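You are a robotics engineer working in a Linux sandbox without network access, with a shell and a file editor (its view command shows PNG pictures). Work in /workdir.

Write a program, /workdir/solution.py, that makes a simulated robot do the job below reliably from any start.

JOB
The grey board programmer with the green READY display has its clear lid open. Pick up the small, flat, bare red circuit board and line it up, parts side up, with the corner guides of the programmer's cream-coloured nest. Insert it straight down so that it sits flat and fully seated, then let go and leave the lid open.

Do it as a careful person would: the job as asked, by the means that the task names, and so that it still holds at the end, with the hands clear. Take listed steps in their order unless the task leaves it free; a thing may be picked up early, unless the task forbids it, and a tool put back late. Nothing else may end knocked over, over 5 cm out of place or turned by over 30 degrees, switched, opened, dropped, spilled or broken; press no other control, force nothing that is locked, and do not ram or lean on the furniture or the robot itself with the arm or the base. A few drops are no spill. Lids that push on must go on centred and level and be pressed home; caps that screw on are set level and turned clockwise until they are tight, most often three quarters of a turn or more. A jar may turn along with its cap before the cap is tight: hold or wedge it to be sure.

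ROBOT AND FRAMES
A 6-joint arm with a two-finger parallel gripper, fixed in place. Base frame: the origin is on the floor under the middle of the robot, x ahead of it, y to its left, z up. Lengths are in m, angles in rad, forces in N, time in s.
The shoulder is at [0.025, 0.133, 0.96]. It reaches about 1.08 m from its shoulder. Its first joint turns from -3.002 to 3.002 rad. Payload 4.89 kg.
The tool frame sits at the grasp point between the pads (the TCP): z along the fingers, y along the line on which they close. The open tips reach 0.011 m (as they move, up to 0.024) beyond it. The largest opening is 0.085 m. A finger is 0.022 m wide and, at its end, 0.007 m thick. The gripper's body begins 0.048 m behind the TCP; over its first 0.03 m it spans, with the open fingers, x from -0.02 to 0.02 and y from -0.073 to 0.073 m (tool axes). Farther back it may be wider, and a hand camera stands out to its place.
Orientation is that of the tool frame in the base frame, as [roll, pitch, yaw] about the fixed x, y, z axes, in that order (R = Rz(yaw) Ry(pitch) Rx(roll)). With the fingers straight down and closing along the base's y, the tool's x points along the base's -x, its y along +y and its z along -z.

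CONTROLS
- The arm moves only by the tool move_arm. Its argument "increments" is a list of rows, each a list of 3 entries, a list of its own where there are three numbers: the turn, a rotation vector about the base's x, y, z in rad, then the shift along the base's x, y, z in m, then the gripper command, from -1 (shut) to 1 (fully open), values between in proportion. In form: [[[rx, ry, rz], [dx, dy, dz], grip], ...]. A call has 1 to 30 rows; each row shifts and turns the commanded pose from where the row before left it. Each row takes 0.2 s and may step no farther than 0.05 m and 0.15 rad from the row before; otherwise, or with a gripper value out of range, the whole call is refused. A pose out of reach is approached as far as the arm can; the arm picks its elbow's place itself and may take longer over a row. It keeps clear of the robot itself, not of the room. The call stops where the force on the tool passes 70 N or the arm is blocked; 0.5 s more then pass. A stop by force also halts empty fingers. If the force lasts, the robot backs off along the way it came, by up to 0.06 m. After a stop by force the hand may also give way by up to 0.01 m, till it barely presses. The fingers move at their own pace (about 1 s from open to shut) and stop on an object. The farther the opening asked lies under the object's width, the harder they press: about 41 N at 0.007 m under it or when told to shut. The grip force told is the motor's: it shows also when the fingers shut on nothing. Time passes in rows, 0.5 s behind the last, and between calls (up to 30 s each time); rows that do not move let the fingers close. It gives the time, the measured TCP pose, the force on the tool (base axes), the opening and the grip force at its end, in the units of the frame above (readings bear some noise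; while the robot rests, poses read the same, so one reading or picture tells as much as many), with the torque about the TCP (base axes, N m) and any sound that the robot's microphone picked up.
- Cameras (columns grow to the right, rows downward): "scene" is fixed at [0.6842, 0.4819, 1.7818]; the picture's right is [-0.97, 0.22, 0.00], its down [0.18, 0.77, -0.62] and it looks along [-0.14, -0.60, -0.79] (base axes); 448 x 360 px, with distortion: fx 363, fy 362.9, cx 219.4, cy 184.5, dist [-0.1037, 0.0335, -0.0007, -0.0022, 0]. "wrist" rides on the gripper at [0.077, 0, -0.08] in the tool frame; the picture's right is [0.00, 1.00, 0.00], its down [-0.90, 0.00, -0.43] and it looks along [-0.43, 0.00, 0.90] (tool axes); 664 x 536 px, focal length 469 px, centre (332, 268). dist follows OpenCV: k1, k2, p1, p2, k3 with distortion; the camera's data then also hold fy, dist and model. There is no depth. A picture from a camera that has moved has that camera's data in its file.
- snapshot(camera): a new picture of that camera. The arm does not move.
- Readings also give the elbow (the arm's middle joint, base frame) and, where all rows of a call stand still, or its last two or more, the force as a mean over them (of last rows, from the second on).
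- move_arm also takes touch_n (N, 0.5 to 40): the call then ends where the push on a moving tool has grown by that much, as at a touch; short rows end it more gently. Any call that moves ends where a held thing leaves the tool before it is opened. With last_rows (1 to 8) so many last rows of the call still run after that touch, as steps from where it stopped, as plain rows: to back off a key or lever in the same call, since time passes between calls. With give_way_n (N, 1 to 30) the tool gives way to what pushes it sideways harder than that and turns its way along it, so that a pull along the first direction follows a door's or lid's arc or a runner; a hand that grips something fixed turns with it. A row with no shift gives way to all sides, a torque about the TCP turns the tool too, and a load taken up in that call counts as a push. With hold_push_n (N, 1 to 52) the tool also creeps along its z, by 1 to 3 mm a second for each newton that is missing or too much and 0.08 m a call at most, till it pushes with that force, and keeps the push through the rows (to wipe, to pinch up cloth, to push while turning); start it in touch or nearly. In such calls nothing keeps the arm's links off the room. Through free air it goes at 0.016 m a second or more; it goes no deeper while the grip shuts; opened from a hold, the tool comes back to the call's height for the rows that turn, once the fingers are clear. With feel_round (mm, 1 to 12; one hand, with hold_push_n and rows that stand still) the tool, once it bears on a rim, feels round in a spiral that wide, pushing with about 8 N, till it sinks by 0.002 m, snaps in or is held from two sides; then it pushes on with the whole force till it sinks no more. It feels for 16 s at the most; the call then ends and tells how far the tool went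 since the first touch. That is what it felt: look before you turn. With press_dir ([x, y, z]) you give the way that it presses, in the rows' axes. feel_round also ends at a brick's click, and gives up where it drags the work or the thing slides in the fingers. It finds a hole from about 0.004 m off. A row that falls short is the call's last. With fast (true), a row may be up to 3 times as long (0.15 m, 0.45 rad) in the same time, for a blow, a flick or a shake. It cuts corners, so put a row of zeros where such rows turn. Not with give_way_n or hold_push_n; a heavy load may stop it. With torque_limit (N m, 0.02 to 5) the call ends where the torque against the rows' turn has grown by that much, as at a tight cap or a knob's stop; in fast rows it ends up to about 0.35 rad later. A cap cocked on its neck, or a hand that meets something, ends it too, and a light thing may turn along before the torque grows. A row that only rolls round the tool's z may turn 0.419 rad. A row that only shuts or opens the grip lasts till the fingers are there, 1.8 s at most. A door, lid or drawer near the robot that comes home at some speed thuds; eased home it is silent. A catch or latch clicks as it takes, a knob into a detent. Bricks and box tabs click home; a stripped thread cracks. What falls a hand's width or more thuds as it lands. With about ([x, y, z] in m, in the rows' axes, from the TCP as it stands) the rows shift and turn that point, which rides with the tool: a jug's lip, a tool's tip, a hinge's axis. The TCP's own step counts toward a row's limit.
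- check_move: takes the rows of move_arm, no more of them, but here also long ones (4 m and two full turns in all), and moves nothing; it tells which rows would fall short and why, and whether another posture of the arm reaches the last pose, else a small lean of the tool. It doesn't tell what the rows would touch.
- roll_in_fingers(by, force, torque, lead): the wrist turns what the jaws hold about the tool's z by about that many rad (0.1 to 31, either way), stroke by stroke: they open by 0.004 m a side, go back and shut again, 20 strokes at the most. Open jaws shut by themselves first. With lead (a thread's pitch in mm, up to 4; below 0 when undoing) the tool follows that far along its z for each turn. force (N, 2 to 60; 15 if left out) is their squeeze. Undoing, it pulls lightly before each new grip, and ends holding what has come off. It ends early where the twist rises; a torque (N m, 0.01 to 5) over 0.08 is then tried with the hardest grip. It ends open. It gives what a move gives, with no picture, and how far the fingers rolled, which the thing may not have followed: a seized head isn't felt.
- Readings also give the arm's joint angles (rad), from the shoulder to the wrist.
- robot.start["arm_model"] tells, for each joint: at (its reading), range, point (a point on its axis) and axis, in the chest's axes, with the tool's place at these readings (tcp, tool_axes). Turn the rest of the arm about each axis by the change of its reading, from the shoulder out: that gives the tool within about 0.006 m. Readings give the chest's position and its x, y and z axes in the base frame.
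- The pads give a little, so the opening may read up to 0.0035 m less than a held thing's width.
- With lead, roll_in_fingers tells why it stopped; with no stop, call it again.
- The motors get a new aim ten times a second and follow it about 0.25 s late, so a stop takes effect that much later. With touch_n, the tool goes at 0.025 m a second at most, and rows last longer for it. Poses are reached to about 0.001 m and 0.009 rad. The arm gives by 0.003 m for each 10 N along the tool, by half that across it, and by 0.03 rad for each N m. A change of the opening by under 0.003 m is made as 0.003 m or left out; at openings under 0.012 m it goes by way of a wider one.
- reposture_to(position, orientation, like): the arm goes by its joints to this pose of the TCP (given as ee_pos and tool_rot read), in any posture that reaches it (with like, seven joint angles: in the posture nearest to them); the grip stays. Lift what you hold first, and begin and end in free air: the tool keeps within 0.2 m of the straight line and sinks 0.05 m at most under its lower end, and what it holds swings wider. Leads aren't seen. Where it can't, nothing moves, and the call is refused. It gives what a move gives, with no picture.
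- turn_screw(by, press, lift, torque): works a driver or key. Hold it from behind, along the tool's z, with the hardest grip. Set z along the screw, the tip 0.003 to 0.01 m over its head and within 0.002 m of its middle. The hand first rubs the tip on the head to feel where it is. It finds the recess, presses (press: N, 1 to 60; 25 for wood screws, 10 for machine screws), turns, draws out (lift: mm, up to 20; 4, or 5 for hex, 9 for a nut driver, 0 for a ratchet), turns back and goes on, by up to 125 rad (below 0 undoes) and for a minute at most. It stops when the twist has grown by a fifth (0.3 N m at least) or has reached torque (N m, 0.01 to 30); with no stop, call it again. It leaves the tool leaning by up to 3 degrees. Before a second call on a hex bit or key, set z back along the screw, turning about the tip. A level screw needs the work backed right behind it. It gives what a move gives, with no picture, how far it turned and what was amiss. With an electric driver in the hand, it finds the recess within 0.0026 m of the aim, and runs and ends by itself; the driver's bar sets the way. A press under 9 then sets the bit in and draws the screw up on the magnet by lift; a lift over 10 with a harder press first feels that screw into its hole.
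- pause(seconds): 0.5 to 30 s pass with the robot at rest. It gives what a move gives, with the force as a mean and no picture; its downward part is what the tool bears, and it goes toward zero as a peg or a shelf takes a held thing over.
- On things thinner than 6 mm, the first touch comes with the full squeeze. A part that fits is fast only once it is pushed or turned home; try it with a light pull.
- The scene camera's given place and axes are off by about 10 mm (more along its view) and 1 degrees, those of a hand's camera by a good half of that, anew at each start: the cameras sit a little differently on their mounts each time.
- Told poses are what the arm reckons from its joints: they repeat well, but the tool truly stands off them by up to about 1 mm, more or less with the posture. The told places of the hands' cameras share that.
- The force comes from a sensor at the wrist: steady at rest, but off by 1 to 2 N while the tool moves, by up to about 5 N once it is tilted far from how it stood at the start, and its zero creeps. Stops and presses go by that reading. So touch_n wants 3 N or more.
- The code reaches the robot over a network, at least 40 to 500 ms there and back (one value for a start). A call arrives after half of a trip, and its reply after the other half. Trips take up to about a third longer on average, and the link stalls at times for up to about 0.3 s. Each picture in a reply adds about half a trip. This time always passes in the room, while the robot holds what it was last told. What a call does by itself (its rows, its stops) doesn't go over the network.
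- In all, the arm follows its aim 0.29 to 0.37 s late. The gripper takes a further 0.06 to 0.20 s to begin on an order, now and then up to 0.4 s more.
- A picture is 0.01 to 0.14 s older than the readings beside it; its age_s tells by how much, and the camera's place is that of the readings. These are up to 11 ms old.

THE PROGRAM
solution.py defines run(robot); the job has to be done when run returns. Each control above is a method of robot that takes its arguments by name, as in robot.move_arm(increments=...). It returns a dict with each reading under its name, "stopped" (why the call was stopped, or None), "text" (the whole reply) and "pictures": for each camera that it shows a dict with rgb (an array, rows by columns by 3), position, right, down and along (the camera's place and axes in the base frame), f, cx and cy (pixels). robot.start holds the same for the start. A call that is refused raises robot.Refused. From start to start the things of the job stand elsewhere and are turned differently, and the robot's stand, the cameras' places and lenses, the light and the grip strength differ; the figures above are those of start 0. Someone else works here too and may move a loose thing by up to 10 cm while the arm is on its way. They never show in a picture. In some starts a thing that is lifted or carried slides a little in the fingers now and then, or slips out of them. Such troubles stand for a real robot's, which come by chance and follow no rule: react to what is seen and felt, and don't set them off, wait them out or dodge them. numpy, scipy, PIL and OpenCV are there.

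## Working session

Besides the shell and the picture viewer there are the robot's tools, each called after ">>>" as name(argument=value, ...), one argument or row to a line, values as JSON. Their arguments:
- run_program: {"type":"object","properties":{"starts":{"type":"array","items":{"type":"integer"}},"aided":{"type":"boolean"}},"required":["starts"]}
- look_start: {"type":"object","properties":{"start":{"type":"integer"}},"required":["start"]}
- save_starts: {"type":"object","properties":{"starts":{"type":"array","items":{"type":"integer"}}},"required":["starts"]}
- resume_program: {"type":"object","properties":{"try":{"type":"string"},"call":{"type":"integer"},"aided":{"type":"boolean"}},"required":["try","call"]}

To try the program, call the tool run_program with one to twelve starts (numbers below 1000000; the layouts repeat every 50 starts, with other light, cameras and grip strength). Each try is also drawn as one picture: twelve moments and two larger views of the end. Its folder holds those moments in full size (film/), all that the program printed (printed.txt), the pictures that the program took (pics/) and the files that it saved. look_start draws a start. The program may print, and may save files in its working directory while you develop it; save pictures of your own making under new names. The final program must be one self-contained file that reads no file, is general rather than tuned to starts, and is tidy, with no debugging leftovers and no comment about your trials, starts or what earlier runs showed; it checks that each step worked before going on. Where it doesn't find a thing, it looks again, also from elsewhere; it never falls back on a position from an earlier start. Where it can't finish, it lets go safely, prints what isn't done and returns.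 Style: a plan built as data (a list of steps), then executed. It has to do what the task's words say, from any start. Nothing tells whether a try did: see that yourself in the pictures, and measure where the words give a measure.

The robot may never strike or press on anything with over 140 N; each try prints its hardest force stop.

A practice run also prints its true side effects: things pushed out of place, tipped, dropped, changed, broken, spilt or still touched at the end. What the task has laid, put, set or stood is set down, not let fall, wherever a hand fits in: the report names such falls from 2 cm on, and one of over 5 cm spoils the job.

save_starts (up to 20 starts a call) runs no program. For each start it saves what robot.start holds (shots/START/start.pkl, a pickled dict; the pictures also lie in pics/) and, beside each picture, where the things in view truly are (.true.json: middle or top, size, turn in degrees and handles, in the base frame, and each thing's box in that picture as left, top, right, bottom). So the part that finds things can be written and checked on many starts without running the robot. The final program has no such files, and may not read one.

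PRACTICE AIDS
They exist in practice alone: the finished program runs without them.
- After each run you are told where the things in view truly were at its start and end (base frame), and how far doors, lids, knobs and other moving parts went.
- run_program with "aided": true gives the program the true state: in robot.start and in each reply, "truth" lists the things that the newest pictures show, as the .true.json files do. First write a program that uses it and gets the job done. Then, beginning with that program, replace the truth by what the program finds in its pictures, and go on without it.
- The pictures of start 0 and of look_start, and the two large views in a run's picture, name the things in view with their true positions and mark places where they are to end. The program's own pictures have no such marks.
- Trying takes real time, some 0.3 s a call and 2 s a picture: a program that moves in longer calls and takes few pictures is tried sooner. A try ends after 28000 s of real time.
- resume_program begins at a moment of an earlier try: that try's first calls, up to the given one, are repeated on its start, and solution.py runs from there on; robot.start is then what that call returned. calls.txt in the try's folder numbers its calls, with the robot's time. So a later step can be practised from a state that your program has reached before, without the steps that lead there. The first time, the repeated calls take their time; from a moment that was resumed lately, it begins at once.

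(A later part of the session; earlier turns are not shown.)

>>> run_program(
  starts=[7,5,9],
)

```text
start 7: the program ran to its end; ended at 503 s after 343 calls; force stops 0; side effects: none; picture: runs/014_start7/film.png
truly, at the start (base frame, m): circuit board middle [0.822, -0.064, 0.906], turned -34.0 degrees; programmer's nest top [0.747, -0.3, 0.942], turned -90.0 degrees
truly, at the end (base frame, m): circuit board middle [0.74, -0.18, 0.905], turned 100.0 degrees; programmer's nest top [0.747, -0.3, 0.942], turned -90.0 degrees; programmer lid middle [0.82, -0.3, 1.008], turned to 105.0 degrees (shut 0.0, open 105.0); display lens middle [0.73, -0.08, 0.904], turned -90.0 degrees; board programmer middle [0.735, -0.3, 0.927], turned -90.0 degrees; flash button middle [0.677, -0.343, 0.943], slid to -0.0 (shut 0.0, open 0.002); four-pin plug middle [0.867, 0.002, 0.905], turned 20.0 degrees; hand pump plunger middle [0.766, -0.46, 1.022], slid to -0.0 (shut 0.0, open 0.035); four-core sensor lead middle [0.918, 0.005, 0.908]; white pressure sensor middle [0.903, 0.051, 0.922], turned 0.0 degrees; antistatic tray middle [0.93, -0.365, 0.906], turned -90.0 degrees; air proof tester middle [0.73, -0.5, 0.942], turned -90.0 degrees; machined brass turbine body middle [0.926, 0.082, 0.921], turned 0.0 degrees; thread cap middle [1.035, -0.32, 0.905], turned -90.0 degrees; steel pressure sensor middle [0.9, -0.495, 0.932], turned -90.0 degrees; white probe lead middle [0.795, 0.185, 0.905]
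truly, parts that move: programmer lid turns from 0 (shut) to 105 (open) degrees: 105 at the start, 105 to 105 on the way, 105 at the end; hand pump plunger slides from 0 (shut) to 35 (open) mm: -0 at the start, -0 to -0 on the way, -0 at the end; flash button slides from 0 (shut) to 2 (open) mm: -0 at the start, -0 to -0 on the way, -0 at the end; red vent tap turns from 0 (shut) to 90 (open) degrees: 90 at the start, 90 to 90 on the way, 90 at the end; ribbed union nut turns from 0 (shut) to 360 (open) degrees: -0 at the start, -0 to -0 on the way, -0 at the end; board test button slides from 0 (shut) to 0 (open) mm: -0 at the start, -0 to -0 on the way, -0 at the end; grey union nut turns from 0 (shut) to 360 (open) degrees: 0 at the start, 0 to 0 on the way, 0 at the end; green power button slides from 0 (shut) to 2 (open) mm: -0 at the start, -0 to -0 on the way, -0 at the end
carry the board over the nest: practice drop
check the grip: this grip doesn't fit the nest, so the board is laid down for a new one
carry the board over the nest: practice drop
carry the board over the nest: practice drop
check the grip: this grip doesn't fit the nest, so the board is laid down for a new one
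carry the board over the nest: practice drop
find the board: the board wasn't found lying parts up
find the board: the arm fell short of its aim
find the board: the arm fell short of its aim
find the board: the arm fell short of its aim
find the board: the arm fell short of its aim
find the board: the arm fell short of its aim
find the board: the arm fell short of its aim
find the board: the arm fell short of its aim
find the board: the arm fell short of its aim
find the board: the arm fell short of its aim
find the board: the arm fell short of its aim
find the board: the arm fell short of its aim
find the board: the arm fell short of its aim
find the board: the arm fell short of its aim
find the board: the arm fell short of its aim
find the board: the arm fell short of its aim
find the board: the arm fell short of its aim
Not done: find the board, pinch the board, check the grip, carry the board over the nest, line it up with the guides, insert it, let go, check that it is seated, withdraw the hand

start 5: the program ran to its end; ended at 372 s after 233 calls; force stops 0; side effects: none; picture: runs/014_start5/film.png
truly, at the start (base frame, m): circuit board middle [0.857, 0.052, 0.906], turned 27.0 degrees; programmer's nest top [0.847, -0.25, 0.942], turned -90.0 degrees
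truly, at the end (base frame, m): circuit board middle [0.847, -0.25, 0.945], turned -90.0 degrees; programmer's nest top [0.847, -0.25, 0.942], turned -90.0 degrees
truly, parts that move: programmer lid turns from 0 (shut) to 105 (open) degrees: 105 at the start, 105 to 105 on the way, 105 at the end; hand pump plunger slides from 0 (shut) to 35 (open) mm: -0 at the start, -0 to -0 on the way, -0 at the end; red vent tap turns from 0 (shut) to 90 (open) degrees: 90 at the start, 90 to 90 on the way, 90 at the end; flash button slides from 0 (shut) to 2 (open) mm: -0 at the start, -0 to -0 on the way, -0 at the end; board test button slides from 0 (shut) to 0 (open) mm: -0 at the start, -0 to -0 on the way, -0 at the end; ribbed union nut turns from 0 (shut) to 360 (open) degrees: -0 at the start, -0 to -0 on the way, -0 at the end
carry the board over the nest: practice drop
check the grip: this grip doesn't fit the nest, so the board is laid down for a new one
pinch the board: the board isn't where it was
carry the board over the nest: practice drop
check the grip: this grip doesn't fit the nest, so the board is laid down for a new one
carry the board over the nest: practice drop
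check the grip: this grip doesn't fit the nest, so the board is laid down for a new one
carry the board over the nest: practice drop
check the grip: this grip doesn't fit the nest, so the board is laid down for a new one
The board is seated in the nest and the lid is open.

start 9: the program ran to its end; ended at 616 s after 413 calls; force stops 0; side effects: none; picture: runs/014_start9/film.png
truly, at the start (base frame, m): circuit board middle [0.866, -0.045, 0.906], turned 135.0 degrees; programmer's nest top [0.797, -0.25, 0.942], turned -90.0 degrees; probe lead plug middle [0.82, 0.221, 0.905], turned 76.0 degrees; white probe lead middle [0.846, 0.235, 0.905]
truly, at the end (base frame, m): circuit board middle [0.804, -0.142, 0.903], turned 89.0 degrees; programmer's nest top [0.797, -0.25, 0.942], turned -90.0 degrees; programmer lid middle [0.87, -0.25, 1.008], turned to 105.0 degrees (shut 0.0, open 105.0); board programmer middle [0.785, -0.25, 0.927], turned -90.0 degrees; flash button middle [0.727, -0.293, 0.943], slid to -0.0 (shut 0.0, open 0.002); display lens middle [0.78, -0.03, 0.904], turned -90.0 degrees; hand pump plunger middle [0.793, -0.406, 1.022], slid to -0.0 (shut 0.0, open 0.035); four-pin plug middle [0.917, 0.051, 0.905], turned 20.0 degrees; antistatic tray middle [0.98, -0.315, 0.906], turned -90.0 degrees; four-core sensor lead middle [0.968, 0.055, 0.908]; air proof tester middle [0.763, -0.451, 0.942], turned -82.0 degrees; brass port plug middle [0.804, -0.479, 0.96], turned -82.0 degrees; red vent tap middle [0.762, -0.493, 0.953], turned to 90.0 degrees (shut 0.0, open 90.0); steel pressure sensor middle [0.95, -0.445, 0.932], turned -90.0 degrees; steel pressure sensor middle [0.95, -0.49, 0.932], turned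 -90.0 degrees; white probe lead middle [0.846, 0.235, 0.905]
truly, parts that move: programmer lid turns from 0 (shut) to 105 (open) degrees: 105 at the start, 105 to 105 on the way, 105 at the end; hand pump plunger slides from 0 (shut) to 35 (open) mm: -0 at the start, -0 to -0 on the way, -0 at the end; red vent tap turns from 0 (shut) to 90 (open) degrees: 90 at the start, 90 to 90 on the way, 90 at the end; flash button slides from 0 (shut) to 2 (open) mm: -0 at the start, -0 to -0 on the way, -0 at the end; board test button slides from 0 (shut) to 0 (open) mm: -0 at the start, -0 to -0 on the way, -0 at the end; bench scale tare button slides from 0 (shut) to 2 (open) mm: -0 at the start, -0 to -0 on the way, -0 at the end; blue rig tap lever turns from 0 (shut) to 90 (open) degrees: 0 at the start, 0 to 0 on the way, 0 at the end; ribbed union nut turns from 0 (shut) to 360 (open) degrees: -0 at the start, -0 to -0 on the way, -0 at the end
carry the board over the nest: stopped in row 5: the held thing left the tool
check the grip: this grip doesn't fit the nest, so the board is laid down for a new one
carry the board over the nest: practice drop
check the grip: this grip doesn't fit the nest, so the board is laid down for a new one
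carry the board over the nest: practice drop
find the board: the board wasn't found lying parts up
find the board: the arm fell short of its aim
find the board: the arm fell short of its aim
find the board: the arm fell short of its aim
find the board: the arm fell short of its aim
find the board: the arm fell short of its aim
find the board: the arm fell short of its aim
find the board: the arm fell short of its aim
find the board: the arm fell short of its aim
find the board: the arm fell short of its aim
find the board: the arm fell short of its aim
find the board: the arm fell short of its aim
find the board: the arm fell short of its aim
find the board: the arm fell short of its aim
find the board: the arm fell short of its aim
find the board: the arm fell short of its aim
find the board: the arm fell short of its aim
find the board: the arm fell short of its aim
Not done: find the board, pinch the board, check the grip, carry the board over the nest, line it up with the guides, insert it, let go, check that it is seated, withdraw the hand
```

```bash
cd /workdir && ls && wc -l src/* && cat build.sh show.sh && cat src/a_arm.py
```

```text
build.sh
bundle0.py
lib.py
mont.py
pics
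rect0.py
runs
shots
show.sh
solution.py
src
start0
t_cal.py
t_clutter.py
t_draw.py
t_flat.py
t_frame.py
t_hold.py
t_log.py
t_model.py
t_model2.py
t_scene.py
t_seat.py
tile.py
zoom.py
  229 src/a_arm.py
  338 src/b_vision.py
  502 src/c_job.py
   67 src/d_debug.py
   15 src/e_drop.py
 1151 total
#!/bin/bash
cd /workdir; cat src/a_arm.py src/b_vision.py src/c_job.py > lib.py
if [ "$1" = final ]; then cp lib.py solution.py; else cat lib.py src/d_debug.py $1 > solution.py; fi
python -c "import solution"
#!/bin/bash
# show.sh run-dir pattern
for d in $1; do echo "== $d"; grep -E "$2" $d/log.txt | sed 's/cpu[0-9.]* //' | cut -c1-${3:-150}; done
"""Put the bare red circuit board into the nest of the board programmer.

Frames: the nest's and the board's own frames have u along the long side and v along the
short side. The board sits right when both coincide: its pads then lie over the printed
mark, at -u and +v, and +v points at the lid.
"""
from collections import namedtuple
from functools import lru_cache
from itertools import product

import cv2
import numpy as np
from scipy.ndimage import gaussian_filter1d, map_coordinates
from scipy.optimize import least_squares
from scipy.spatial.transform import Rotation

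UP = np.array([0.0, 0.0, 1.0])
FINGERS_DOWN = np.diag([-1.0, 1.0, -1.0])
FULL_OPENING = 0.085


class StepFailed(Exception):
    """A step's check did not pass."""


class NestLost(StepFailed):
    """The nest has to be found anew."""


# ---------------------------------------------------------------- geometry

def turn(vector):
    return cv2.Rodrigues(np.asarray(vector, float))[0]


def turn_vector(matrix):
    return Rotation.from_matrix(matrix).as_rotvec()


def wrap(angle):
    return (angle + np.pi) % (2 * np.pi) - np.pi


class Pose:
    """A frame: its origin p and its axes, the columns of R."""

    def __init__(self, p, R=np.eye(3)):
        self.p, self.R = np.array(p, float), np.array(R, float)

    @classmethod
    def level(cls, p, yaw):
        return cls(p, turn(UP * yaw))

    def __matmul__(self, other):
        return Pose(self.world(other.p), self.R @ other.R)

    def inverse(self):
        return Pose(-self.p @ self.R, self.R.T)

    def world(self, points):
        return np.asarray(points) @ self.R.T + self.p

    def local(self, points):
        return (np.asarray(points) - self.p) @ self.R

    def shifted(self, shift):
        return Pose(self.p + shift, self.R)

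    def at_height(self, z):
        return self.shifted(UP * (z - self.p[2]))

    def near(self, other, distance, angle):
        return (np.linalg.norm(self.p - other.p) < distance
                and np.linalg.norm(turn_vector(self.R @ other.R.T)) < angle)

    def nudged(self, step):
        """Shifted by step[:3] and turned by step[3:6], both in its own axes."""
        return self @ Pose(step[:3], turn(step[3:6]))

    @property
    def yaw(self):
        return np.arctan2(self.R[1, 0], self.R[0, 0])

    @property
    def tilt(self):
        return np.arccos(min(1.0, abs(self.R[2, 2])))


def tool_pose(p, yaw, lean=(0.0, 0.0, 0.0)):
    """Fingers down, the camera looking towards yaw, then leant by a rotation vector."""
    return Pose(p, turn(lean) @ turn(UP * yaw) @ FINGERS_DOWN)


def yaw_and_lean(tool):
    axis = np.cross(-UP, tool.R[:, 2])
    size = np.linalg.norm(axis)
    lean = axis / max(size, 1e-9) * np.arctan2(size, -tool.R[2, 2])
    return Pose(tool.p, turn(-lean) @ tool.R @ FINGERS_DOWN).yaw, lean


def tip_reach(opening):
    """How far the fingertips stand beyond the TCP; they swing on a linkage."""
    return np.interp(opening, [0.0, 0.03, 0.05, 0.064, 0.07, 0.077, 0.085],
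                     [0.024, 0.0235, 0.0206, 0.0177, 0.0162, 0.0138, 0.011])


# ---------------------------------------------------------------- the arm

class Arm:
    """Moves the tool, and keeps track of the commanded and the measured pose."""

    JOINTS = [0, 1, 3, 4, 5, 6]
    MARGIN = np.array([0.05, 0.05, 0.2, 0.05, 0.05, 0.04])

    def __init__(self, robot):
        self.robot, self.reading = robot, robot.start
        self.opening = FULL_OPENING
        self.aim = self.pose
        model = robot.start["arm_model"]
        chest = Pose(robot.start["chest position"], np.transpose(robot.start["chest axes"]))
        self.home = np.array(model["at"])[self.JOINTS]
        self.limits = np.array(model["range"])[self.JOINTS]
        self.points = chest.world(np.array(model["point"])[self.JOINTS])
        self.axes = np.array(model["axis"])[self.JOINTS] @ chest.R.T
        self.home_pose = self.pose

    @property
    def pose(self):
        axes = Rotation.from_euler("xyz", self.reading["tool_rot"]).as_matrix()
        return Pose(self.reading["ee_pos"], axes)

    def outward(self, p):
        """The level direction from the arm's first axis to p."""
        away = (p - self.points[0]) * [1, 1, 0]
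        return away / np.linalg.norm(away)

    def bearing(self, p):
        return np.arctan2(*self.outward(p)[1::-1])

    def first_joint(self, p):
        side = (self.home_pose.p - self.points[0]) @ self.axes[1]
        distance = np.linalg.norm((p - self.points[0])[:2])
        return self.bearing(p) - np.arcsin(min(1.0, side / distance))

    def unwound_yaw(self, tool):
        """The tool's yaw, counted the way round that the last joint can turn."""
        middle = self.first_joint(tool.p)
        return middle + wrap(yaw_and_lean(tool)[0] - middle)

    def forward(self, joints):
        moved, points, axes = Pose(np.zeros(3)), [], []
        for angle, point, axis in zip(joints - self.home, self.points, self.axes):
            points.append(moved.world(point))
            axes.append(moved.R @ axis)
            R = turn(axis * angle)
            moved = moved @ Pose(point - R @ point, R)
        return moved @ self.home_pose, np.array(points), np.array(axes)

    def reaches(self, tool):
        """Whether the elbow-up posture reaches the pose, clear of the joints' ends."""
        first = self.first_joint(tool.p)
        joints = np.array([first, 0.6, 1.0, 1.6, np.pi / 2, first - self.unwound_yaw(tool)])
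        for _ in range(25):
            at, points, axes = self.forward(joints)
            error = np.r_[tool.p - at.p, turn_vector(tool.R @ at.R.T)]
            if np.linalg.norm(error) < 2e-4:
                return bool(np.all(joints > self.limits[:, 0] + self.MARGIN)
                            and np.all(joints < self.limits[:, 1] - self.MARGIN))
            J = np.vstack([np.cross(axes, at.p - points).T, axes.T])
            step = np.linalg.solve(J.T @ J + 1e-5 * np.eye(6), J.T @ error)
            joints = joints + step * min(1.0, 0.3 / np.abs(step).max())
        return False

    def send(self, poses, **options):
        grip = 2 * self.opening / FULL_OPENING - 1
        rows = [[turn_vector(b.R @ a.R.T).tolist(), (b.p - a.p).tolist(), float(grip)]
                for a, b in zip([self.aim] + poses, poses)]
        self.reading = self.robot.move_arm(increments=rows, **options)
        stopped = self.reading["stopped"] or ""
        if "row's line" in stopped:
            way = poses[-1].p - self.aim.p
            self.aim = self.aim.shifted(way * ((self.pose.p - self.aim.p) @ way) / (way @ way))
        elif stopped or "out of reach" in self.reading["text"]:
            self.aim = self.pose
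        else:
            self.aim = poses[-1]
        return stopped

    def line(self, start, goal, step, turn_step=0.13):
        """The poses along the straight way to the goal."""
        yaws = self.unwound_yaw(start), self.unwound_yaw(goal)
        leans = yaw_and_lean(start)[1], yaw_and_lean(goal)[1]
        angle = abs(yaws[1] - yaws[0]) + np.linalg.norm(leans[1] - leans[0])
        count = int(max(1, np.ceil(np.linalg.norm(goal.p - start.p) / step),
                        np.ceil(angle / turn_step)))
        return [tool_pose(start.p + s * (goal.p - start.p), yaws[0] + s * (yaws[1] - yaws[0]),
                          leans[0] + s * (leans[1] - leans[0]))
                for s in np.arange(1, count + 1) / count]

    def move(self, goal, step=0.04):
        poses = self.line(self.aim, goal, step)
        for first in range(0, len(poses), 30):
            stopped = self.send(poses[first:first + 30])
            if stopped:
                raise StepFailed(stopped.split(";")[0])
        if np.linalg.norm(self.pose.p - goal.p) > 0.008:
            raise StepFailed("the arm fell short of its aim")

    def correct(self, now, wanted):
        """Move the tool so that a thing that rides with it gets from one pose to another.
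        Turns that would be lost in the joints' play are left out."""
        spin = turn_vector(wanted.R @ now.R.T)
        spin[:2] *= np.linalg.norm(spin[:2]) > 0.02
        spin[2] *= abs(spin[2]) > 0.006
        self.move(Pose(wanted.p, turn(spin) @ now.R) @ now.inverse() @ self.aim, step=0.005)

    def feel(self, shift, step, force=3.5):
        """Shift the tool until it touches something. Tells whether it did."""
        shift = np.asarray(shift, float)
        count = int(np.clip(np.ceil(np.linalg.norm(shift) / step), 1, 30))
        poses = [self.aim.shifted(shift * (k + 1) / count) for k in range(count)]
        stopped = self.send(poses, touch_n=force)
        if "left the tool" in stopped:
            raise StepFailed("the board left the fingers")
        return bool(stopped)

    def set_opening(self, opening):
        self.opening = opening
        self.send([self.aim])
```

```bash
cd /workdir && cat src/b_vision.py
```

```text
# ---------------------------------------------------------------- what the things look like

# A rectangle to look for: its colour steps down outwards (order 1), or it is a thin line (order 2).
Slab = namedtuple("Slab", "half_u half_v middle_u top bottom colour order")

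BOARD = Slab(0.035, 0.0255, 0.0, 0.0016, 0.0, (1.0, -1.0, 0.0), 1)
PRINTED_FRAME = Slab(0.0268, 0.0192, 0.0049, 0.0016, 0.0016, (0.0, 1.0, 0.0), 2)
PLATE = Slab(0.052, 0.045, 0.0, -0.0012, -0.0025, (1.0, 1.0, -2.0), 1)
LABEL = (-0.0295, -0.017)
NEST_HEIGHT = 0.042
BENCH_GUESS = 0.9


class View:
    """A picture with its camera."""

    def __init__(self, picture, tool=None, opening=FULL_OPENING):
        self.rgb = picture["rgb"].astype(np.float32)
        axes = np.transpose([picture["right"], picture["down"], picture["along"]])
        self.told = Pose(picture["position"], Rotation.from_matrix(axes).as_matrix())
        self.camera = self.told
        self.focal = np.array([picture["f"], picture.get("fy", picture["f"])])
        self.centre = np.array([picture["cx"], picture["cy"]]) - 0.5
        self.dist = np.array(picture.get("dist", np.zeros(5)), float)
        self.tool, self.opening = tool, opening

    def mounted(self, mount_error):
        self.camera = self.told.nudged(mount_error)
        return self

    def pixels(self, points):
        q = self.camera.local(points)
        depth = np.maximum(q[..., 2], 1e-3)
        x, y = q[..., 0] / depth, q[..., 1] / depth
        if self.dist.any():
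            k1, k2, p1, p2, k3 = self.dist
            r2 = np.minimum(x * x + y * y, 1.0)
            gain = 1 + r2 * (k1 + r2 * (k2 + r2 * k3))
            x, y = (x * gain + 2 * p1 * x * y + p2 * (r2 + 2 * x * x),
                    y * gain + 2 * p2 * x * y + p1 * (r2 + 2 * y * y))
        return np.stack([x, y], -1) * self.focal + self.centre

    def rays(self, pixels):
        flat = ((np.reshape(pixels, (-1, 1, 2)) - self.centre) / self.focal).astype(float)
        flat = cv2.undistortPoints(flat, np.eye(3), self.dist)[:, 0]
        return np.c_[flat, np.ones(len(flat))]

    def on_level(self, pixels, z):
        """Where the pixels' rays meet the height z."""
        rays = self.rays(pixels) @ self.camera.R.T
        return self.camera.p + rays * ((z - self.camera.p[2]) / np.minimum(rays[:, 2:], -0.05))

    def open_sight(self, *outlines):
        """A mask of the pixels that neither the fingers nor the given outlines hide."""
        mask = np.ones(self.rgb.shape[:2], np.uint8)
        outlines = list(outlines)
        if self.tool is not None:
            inner, tip = self.opening / 2 - 0.002, tip_reach(self.opening)
            for side in (-1, 1):
                for half, outer, z0, z1 in ((0.013, 0.012, tip + 0.002, tip - 0.04),
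                                            (0.018, 0.03, tip - 0.03, tip - 0.06)):
                    outlines.append(self.tool.world([[x, side * y, z] for x in (-half, half)
                                                     for y in (inner, inner + outer)
                                                     for z in (z0, z1)]))
        for outline in outlines:
            corners = np.clip(self.pixels(outline), -3000, 3000).astype(np.int32)
            cv2.fillConvexPoly(mask, cv2.convexHull(corners), 0)
        return mask

    def flattened(self, frame, us, vs, *outlines):
        """The picture on a grid in the frame's u-v plane, and where that grid is in open sight."""
        u, v = np.meshgrid(us, vs)
        at = self.pixels(frame.world(np.stack([u, v, 0 * u], -1))).astype(np.float32)
        spacing = np.linalg.norm(at[len(vs) // 2, len(us) // 2] - at[len(vs) // 2, len(us) // 2 - 1])
        rgb = self.rgb if spacing < 1.5 else cv2.GaussianBlur(self.rgb, (0, 0), min(spacing, 12) / 2.5)
        image = cv2.remap(rgb, at, None, cv2.INTER_LINEAR, borderMode=cv2.BORDER_REPLICATE)
        return image, cv2.remap(self.open_sight(*outlines), at, None, cv2.INTER_NEAREST) > 0


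def rim(slab, margin=0.0):
    """The corners of the slab's top face."""
    u, v = slab.half_u + margin, slab.half_v + margin
    return np.array([[u, v, 0], [-u, v, 0], [-u, -v, 0], [u, -v, 0]]) + [slab.middle_u, 0, slab.top]


def redness(rgb):
    """Near 1 for the board's red, near 0 for grey, brass and cream, below 0 for the mat."""
    r, g, b = np.moveaxis(rgb, -1, 0)
    return (r - g - np.maximum(g - b, 0) - 0.5 * np.maximum(b - g, 0)) / (r + 20)


def shades(rgb):
    r, g, b = np.moveaxis(rgb + 15, -1, 0)
    return np.dstack([np.log(r + g + b), 3 * np.log((r + g) / (2 * b)),
                      1.5 * np.log(2 * g / (r + b))]).astype(np.float32)


def programmer_template(cell):
    """The programmer from above, 0.14 m by 0.15 m: bench, case, plate, display and button."""
    u, v = np.meshgrid(np.arange(-69.5, 70), np.arange(-99.5, 50))
    image = np.full(u.shape + (3,), 170, np.float32)
    for (u0, u1, v0, v1), colour in (((-60, 60, -90, 66), (62, 66, 76)),
                                     ((-52, 52, -45, 45), (195, 182, 135)),
                                     ((-52, 21, -81, -60), (14, 20, 22)),
                                     ((-46, 14, -76, -64), (55, 115, 85)),
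                                     ((37, 49, -76, -64), (25, 125, 50))):
        image[(u > u0) & (u < u1) & (v > v0) & (v < v1)] = colour
    scale = 0.001 / cell
    return shades(cv2.resize(image, None, fx=scale, fy=scale, interpolation=cv2.INTER_AREA))


def match_programmer(view, centre, radius, yaws, cell):
    """The nest's pose at which the programmer fits the picture best, and how well it does."""
    template = programmer_template(cell)
    grid = np.arange(-radius - 0.1, radius + 0.1, cell)
    best = (-1.0, None)
    for yaw in yaws:
        frame = Pose.level(centre, yaw)
        image, seen = view.flattened(frame, grid, grid)
        scores = cv2.matchTemplate(shades(image), template, cv2.TM_CCOEFF_NORMED)
        share = cv2.matchTemplate(seen.astype(np.float32), np.ones(template.shape[:2], np.float32),
                                  cv2.TM_CCORR) / template[..., 0].size
        _, score, _, (column, row) = cv2.minMaxLoc(np.where(share > 0.7, scores, -1))
        if score > best[0]:
            place = [grid[column] - cell / 2 + 0.07, grid[row] - cell / 2 + 0.1, 0]
            best = (score, Pose.level(frame.world(place), yaw))
    return best


def spot_nest(view, z):
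    """A rough pose of the nest, or None if the picture doesn't show it."""
    centre = view.on_level(view.centre, z)[0]
    radius = min(0.9, 0.9 * np.linalg.norm(centre - view.camera.p))
    score, nest = match_programmer(view, centre, radius, np.radians(np.arange(0, 360, 12)), 0.005)
    if nest is not None:
        yaws = nest.yaw + np.radians(np.arange(-9, 10, 1.5))
        score, nest = match_programmer(view, nest.p, 0.02, yaws, 0.002)
    return nest if score > 0.45 else None


def red_patches(view, z):
    """Board-like red patches, the likeliest first, as (middle at height z, outline in pixels)."""
    red = (redness(cv2.GaussianBlur(view.rgb, (0, 0), 0.8)) > 0.24).astype(np.uint8)
    if view.tool is not None:
        red = cv2.morphologyEx(red, cv2.MORPH_OPEN, np.ones((3, 3), np.uint8))
        red = cv2.morphologyEx(red, cv2.MORPH_CLOSE, np.ones((7, 7), np.uint8))
    patches = []
    for contour in cv2.findContours(red, cv2.RETR_EXTERNAL, cv2.CHAIN_APPROX_SIMPLE)[0]:
        if cv2.contourArea(contour) < 15:
            continue
        outline = cv2.convexHull(contour)[:, 0]
        flat = view.on_level(outline, z)[:, :2].astype(np.float32)
        middle, size, _ = cv2.minAreaRect(flat)
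        solidity = cv2.contourArea(contour) / cv2.contourArea(outline)
        if 0.025 < max(size) < 0.16 and min(size) > 0.012:
            misfit = (abs(np.log(max(size) / 0.07)) + abs(np.log(min(size) / 0.051))
                      + 2 - solidity - cv2.contourArea(flat) / (size[0] * size[1]))
            patches.append((misfit, np.r_[middle, z], outline))
    return [patch[1:] for patch in sorted(patches, key=lambda patch: patch[0])]


Edges = namedtuple("Edges", "points pixels normals sides sought")


def trace_edges(view, pose, slab, reach, sight):
    """Look for the slab's outline in the picture, up to reach pixels from where it should be."""
    eye, corners = pose.local(view.camera.p), rim(slab)
    along = np.linspace(0.06, 0.94, 24)[:, None]
    points, outer, tangents = [], [], []
    for a, b in zip(corners, np.roll(corners, -1, 0)):
        out = (a + b) / 2 - corners.mean(0)
        line = a + along * (b - a)
        if (eye - a) @ out > 0:
            line[:, 2] = slab.bottom
        points.append(line)
        outer.append(line + 0.02 * out)
        tangents.append(line + 0.02 * (b - a))
    points = np.vstack(points)
    at = view.pixels(pose.world(points))
    tangent = view.pixels(pose.world(np.vstack(tangents))) - at
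    tangent /= np.linalg.norm(tangent, axis=1, keepdims=True) + 1e-9
    normal = tangent[:, ::-1] * [1, -1]
    normal *= np.sign(np.sum(normal * (view.pixels(pose.world(np.vstack(outer))) - at), 1))[:, None]

    offsets = np.arange(-reach - 2, reach + 2.01, 0.25)
    grid = (at[:, None, None] + normal[:, None, None] * offsets[:, None, None]
            + tangent[:, None, None] * np.arange(-2, 3)[:, None])
    profiles = map_coordinates(view.rgb @ np.float32(slab.colour), [grid[..., 1], grid[..., 0]],
                               order=1, mode="nearest").mean(2)
    fall = -gaussian_filter1d(profiles, 3, axis=1, order=slab.order)[:, 7:-7] * 4 ** slab.order
    peak = 1 + np.argmax(fall[:, 1:-1], 1)
    before, top, after = (fall[np.arange(len(at)), peak + k] for k in (-1, 0, 1))
    shift = offsets[7 + peak] + 0.25 * (after - before) / np.maximum(2 * (2 * top - before - after), 1e-6)
    sought = map_coordinates(sight, [at[:, 1], at[:, 0]], order=0) > 0
    found = sought & (top > 5) & (top >= before) & (top >= after)
    return Edges(points[found], (at + normal * shift[:, None])[found], normal[found],
                 np.repeat(np.arange(4), len(along))[found], int(sought.sum()))


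def edge_errors(view, pose, edges):
    return np.sum((edges.pixels - view.pixels(pose.world(edges.points))) * edges.normals, 1)


def fit_slab(view, guess, slab, doubt, reaches, sight):
    """Fit the slab's pose to its outline. doubt says how far each of the pose's six numbers
    may stray. Returns the pose, the share of the outline that fits and the count per side."""
    step, doubt = np.zeros(6), np.asarray(doubt)
    for reach in reaches:
        edges = trace_edges(view, guess.nudged(step * doubt), slab, reach, sight)
        step = least_squares(
            lambda x: np.r_[edge_errors(view, guess.nudged(x * doubt), edges), 0.5 * x], step,
            loss="cauchy", f_scale=max(0.5, reach / 6), max_nfev=25).x
    pose = guess.nudged(step * doubt)
    good = np.abs(edge_errors(view, pose, edges)) < 1.0
    return pose, good.sum() / max(edges.sought, 1), np.bincount(edges.sides[good], minlength=4)


def fit_nest(view, guess, radius, *outlines):
    """The nest's pose in a near picture, up to radius from the guess, or None.
    The outlines are those of things that hide a part of it."""
    yaws = guess.yaw + np.radians([-4, -2, 0, 2, 4])
    score, nest = match_programmer(view, guess.p, radius, yaws, 0.002)
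    if score < 0.4:
        return None
    nest, share, counts = fit_slab(view, nest, PLATE, [0.01] * 3 + [0.02, 0.02, 0.05],
                                   (16, 8, 4, 2), view.open_sight(*outlines))
    return nest if share > 0.55 and counts.sum() > 45 else None


def calibrate(views, nests):
    """From several views of the nest: its pose and how the hand camera is off its told mount."""
    traced = [trace_edges(view, nest, PLATE, 2, view.open_sight()) for view, nest in zip(views, nests)]
    doubt = np.array([0.004] * 3 + [0.01] * 3)

    def nest_at(x):
        return Pose.level(nests[0].p + 0.01 * x[6:9], nests[0].yaw + 0.01 * x[9])

    def errors(x):
        fits = [edge_errors(view.mounted(x[:6] * doubt), nest_at(x), edges) - x[10]
                for view, edges in zip(views, traced)]
        return np.concatenate(fits + [x[:6], 4 * x[10:]])

    x = least_squares(errors, np.zeros(11), loss="soft_l1").x
    x = least_squares(errors, x, loss="cauchy", f_scale=0.7).x
    return nest_at(x), x[:6] * doubt, np.median(np.abs(errors(x)))


Board = namedtuple("Board", "pose parts_up whole")


def board_guesses(view, outline, z):
    """Poses to start a fit from: lying level, or in the perspective of its four corners."""
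    flat = view.on_level(outline, z)[:, :2].astype(np.float32)
    middle, size, angle = cv2.minAreaRect(flat)
    yaw = np.radians(angle) + (np.pi / 2 if size[1] > size[0] else 0)
    middle = np.r_[middle, z]
    scale = np.sqrt(0.0705 * 0.0515 / (size[0] * size[1]))
    yield Pose.level(view.camera.p + scale * (middle - view.camera.p) - UP * BOARD.top / 2, yaw)
    yield Pose.level(middle, yaw)
    hull = outline.astype(np.float32)
    for tolerance in np.linspace(0.01, 0.08, 8) * cv2.arcLength(hull, True):
        corners = cv2.approxPolyDP(hull, tolerance, True)[:, 0]
        if len(corners) == 4:
            break
    else:
        return
    if cv2.contourArea(corners, True) > 0:
        corners = corners[::-1]
    for first in range(2):
        seen = np.ascontiguousarray(view.rays(np.roll(corners, first, 0))[:, :2])
        _, turns, shifts, _ = cv2.solvePnPGeneric(rim(BOARD) * [1, 1, 0], seen, np.eye(3), None,
                                                  flags=cv2.SOLVEPNP_IPPE)
        for vector, shift in list(zip(turns, shifts))[:1]:
            if np.isfinite(vector).all():
                yield view.camera @ Pose(shift.ravel(), turn(vector))


def fit_board(view, guesses, sight):
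    """The board that fits the picture best, turned so that its label lies where it should."""
    best = None
    for guess in guesses:
        pose, share, counts = fit_slab(view, guess, BOARD, [0.01] * 3 + [0.15] * 3, (12, 6, 3, 2), sight)
        if np.sort(counts)[1] >= 5 and (best is None or counts.sum() > best[2].sum() + 3):
            best = pose, share, counts
            if counts.sum() > 80:
                break
    if best is None or best[1] < 0.5:
        return None
    pose, _, counts = best
    face = pose @ Pose(UP * BOARD.top)
    image, seen = view.flattened(face, np.linspace(-0.033, 0.033, 67), np.linspace(-0.023, 0.023, 47))
    red = redness(image)
    if not seen.any() or np.median(red[seen]) < 0.15:
        return None
    u, v = np.meshgrid(np.linspace(-0.033, 0.033, 67), np.linspace(-0.023, 0.023, 47))
    parts = (np.abs(u - LABEL[0]) < 0.003) & ((np.abs(v - LABEL[1]) < 0.003) | (np.abs(v) < 0.003))
    bare = (np.abs(u - LABEL[0] - 0.011) < 0.003) & (v < 0.004) & (v > -0.012)
    marks = []
    for half_turn in (1, -1):
        at_parts, at_bare = (red[zone[::half_turn, ::half_turn] & seen] for zone in (parts, bare))
        known = len(at_parts) > 10 and len(at_bare) > 10
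        marks.append(1 - np.median(at_parts) / max(np.median(at_bare), 0.05) if known else 0.0)
    if marks[1] > marks[0]:
        pose = pose @ Pose.level(np.zeros(3), np.pi)
    finer, _, on_frame = fit_slab(view, pose, PRINTED_FRAME, [0.002] * 3 + [0.04] * 3, (4, 2), sight)
    return Board(finer if on_frame.min() >= 7 else pose, max(marks) > 0.5, counts.min() >= 8)


def spot_board(view, z):
    for _, outline in red_patches(view, z)[:3]:
        board = fit_board(view, board_guesses(view, outline, z), view.open_sight())
        if board is not None:
            return board
    return None


class Clutter:
    """Where, round a place on the bench, the picture shows more than bare mat or bench top.
    Things whose outlines are given don't count; what is out of sight counts a little."""

    CELL = 0.001

    def __init__(self, view, middle, radius, *outlines):
        self.frame, self.radius = Pose(middle), radius
        grid = np.arange(-radius, radius, self.CELL)
        image, seen = view.flattened(self.frame, grid, grid)
        unknown = view.flattened(self.frame, grid, grid, *outlines)[1]
        image = shades(cv2.medianBlur(image, 5))
        image -= np.median(image[unknown], 0) if unknown.any() else 0
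        bright = ((image[..., 0] > 0.4) | ~unknown).astype(np.uint8)
        bench_beside_mat = cv2.morphologyEx(bright, cv2.MORPH_OPEN, np.ones((25, 25), np.uint8)) > 0
        self.map = np.where(seen, unknown & ~bench_beside_mat & (np.linalg.norm(image, axis=2) > 0.55), 0.3)

    def share(self, points):
        cells = (self.frame.local(points) + self.radius) / self.CELL
        return map_coordinates(self.map, [cells[:, 1], cells[:, 0]], order=0).sum() / max(len(points), 1)
```

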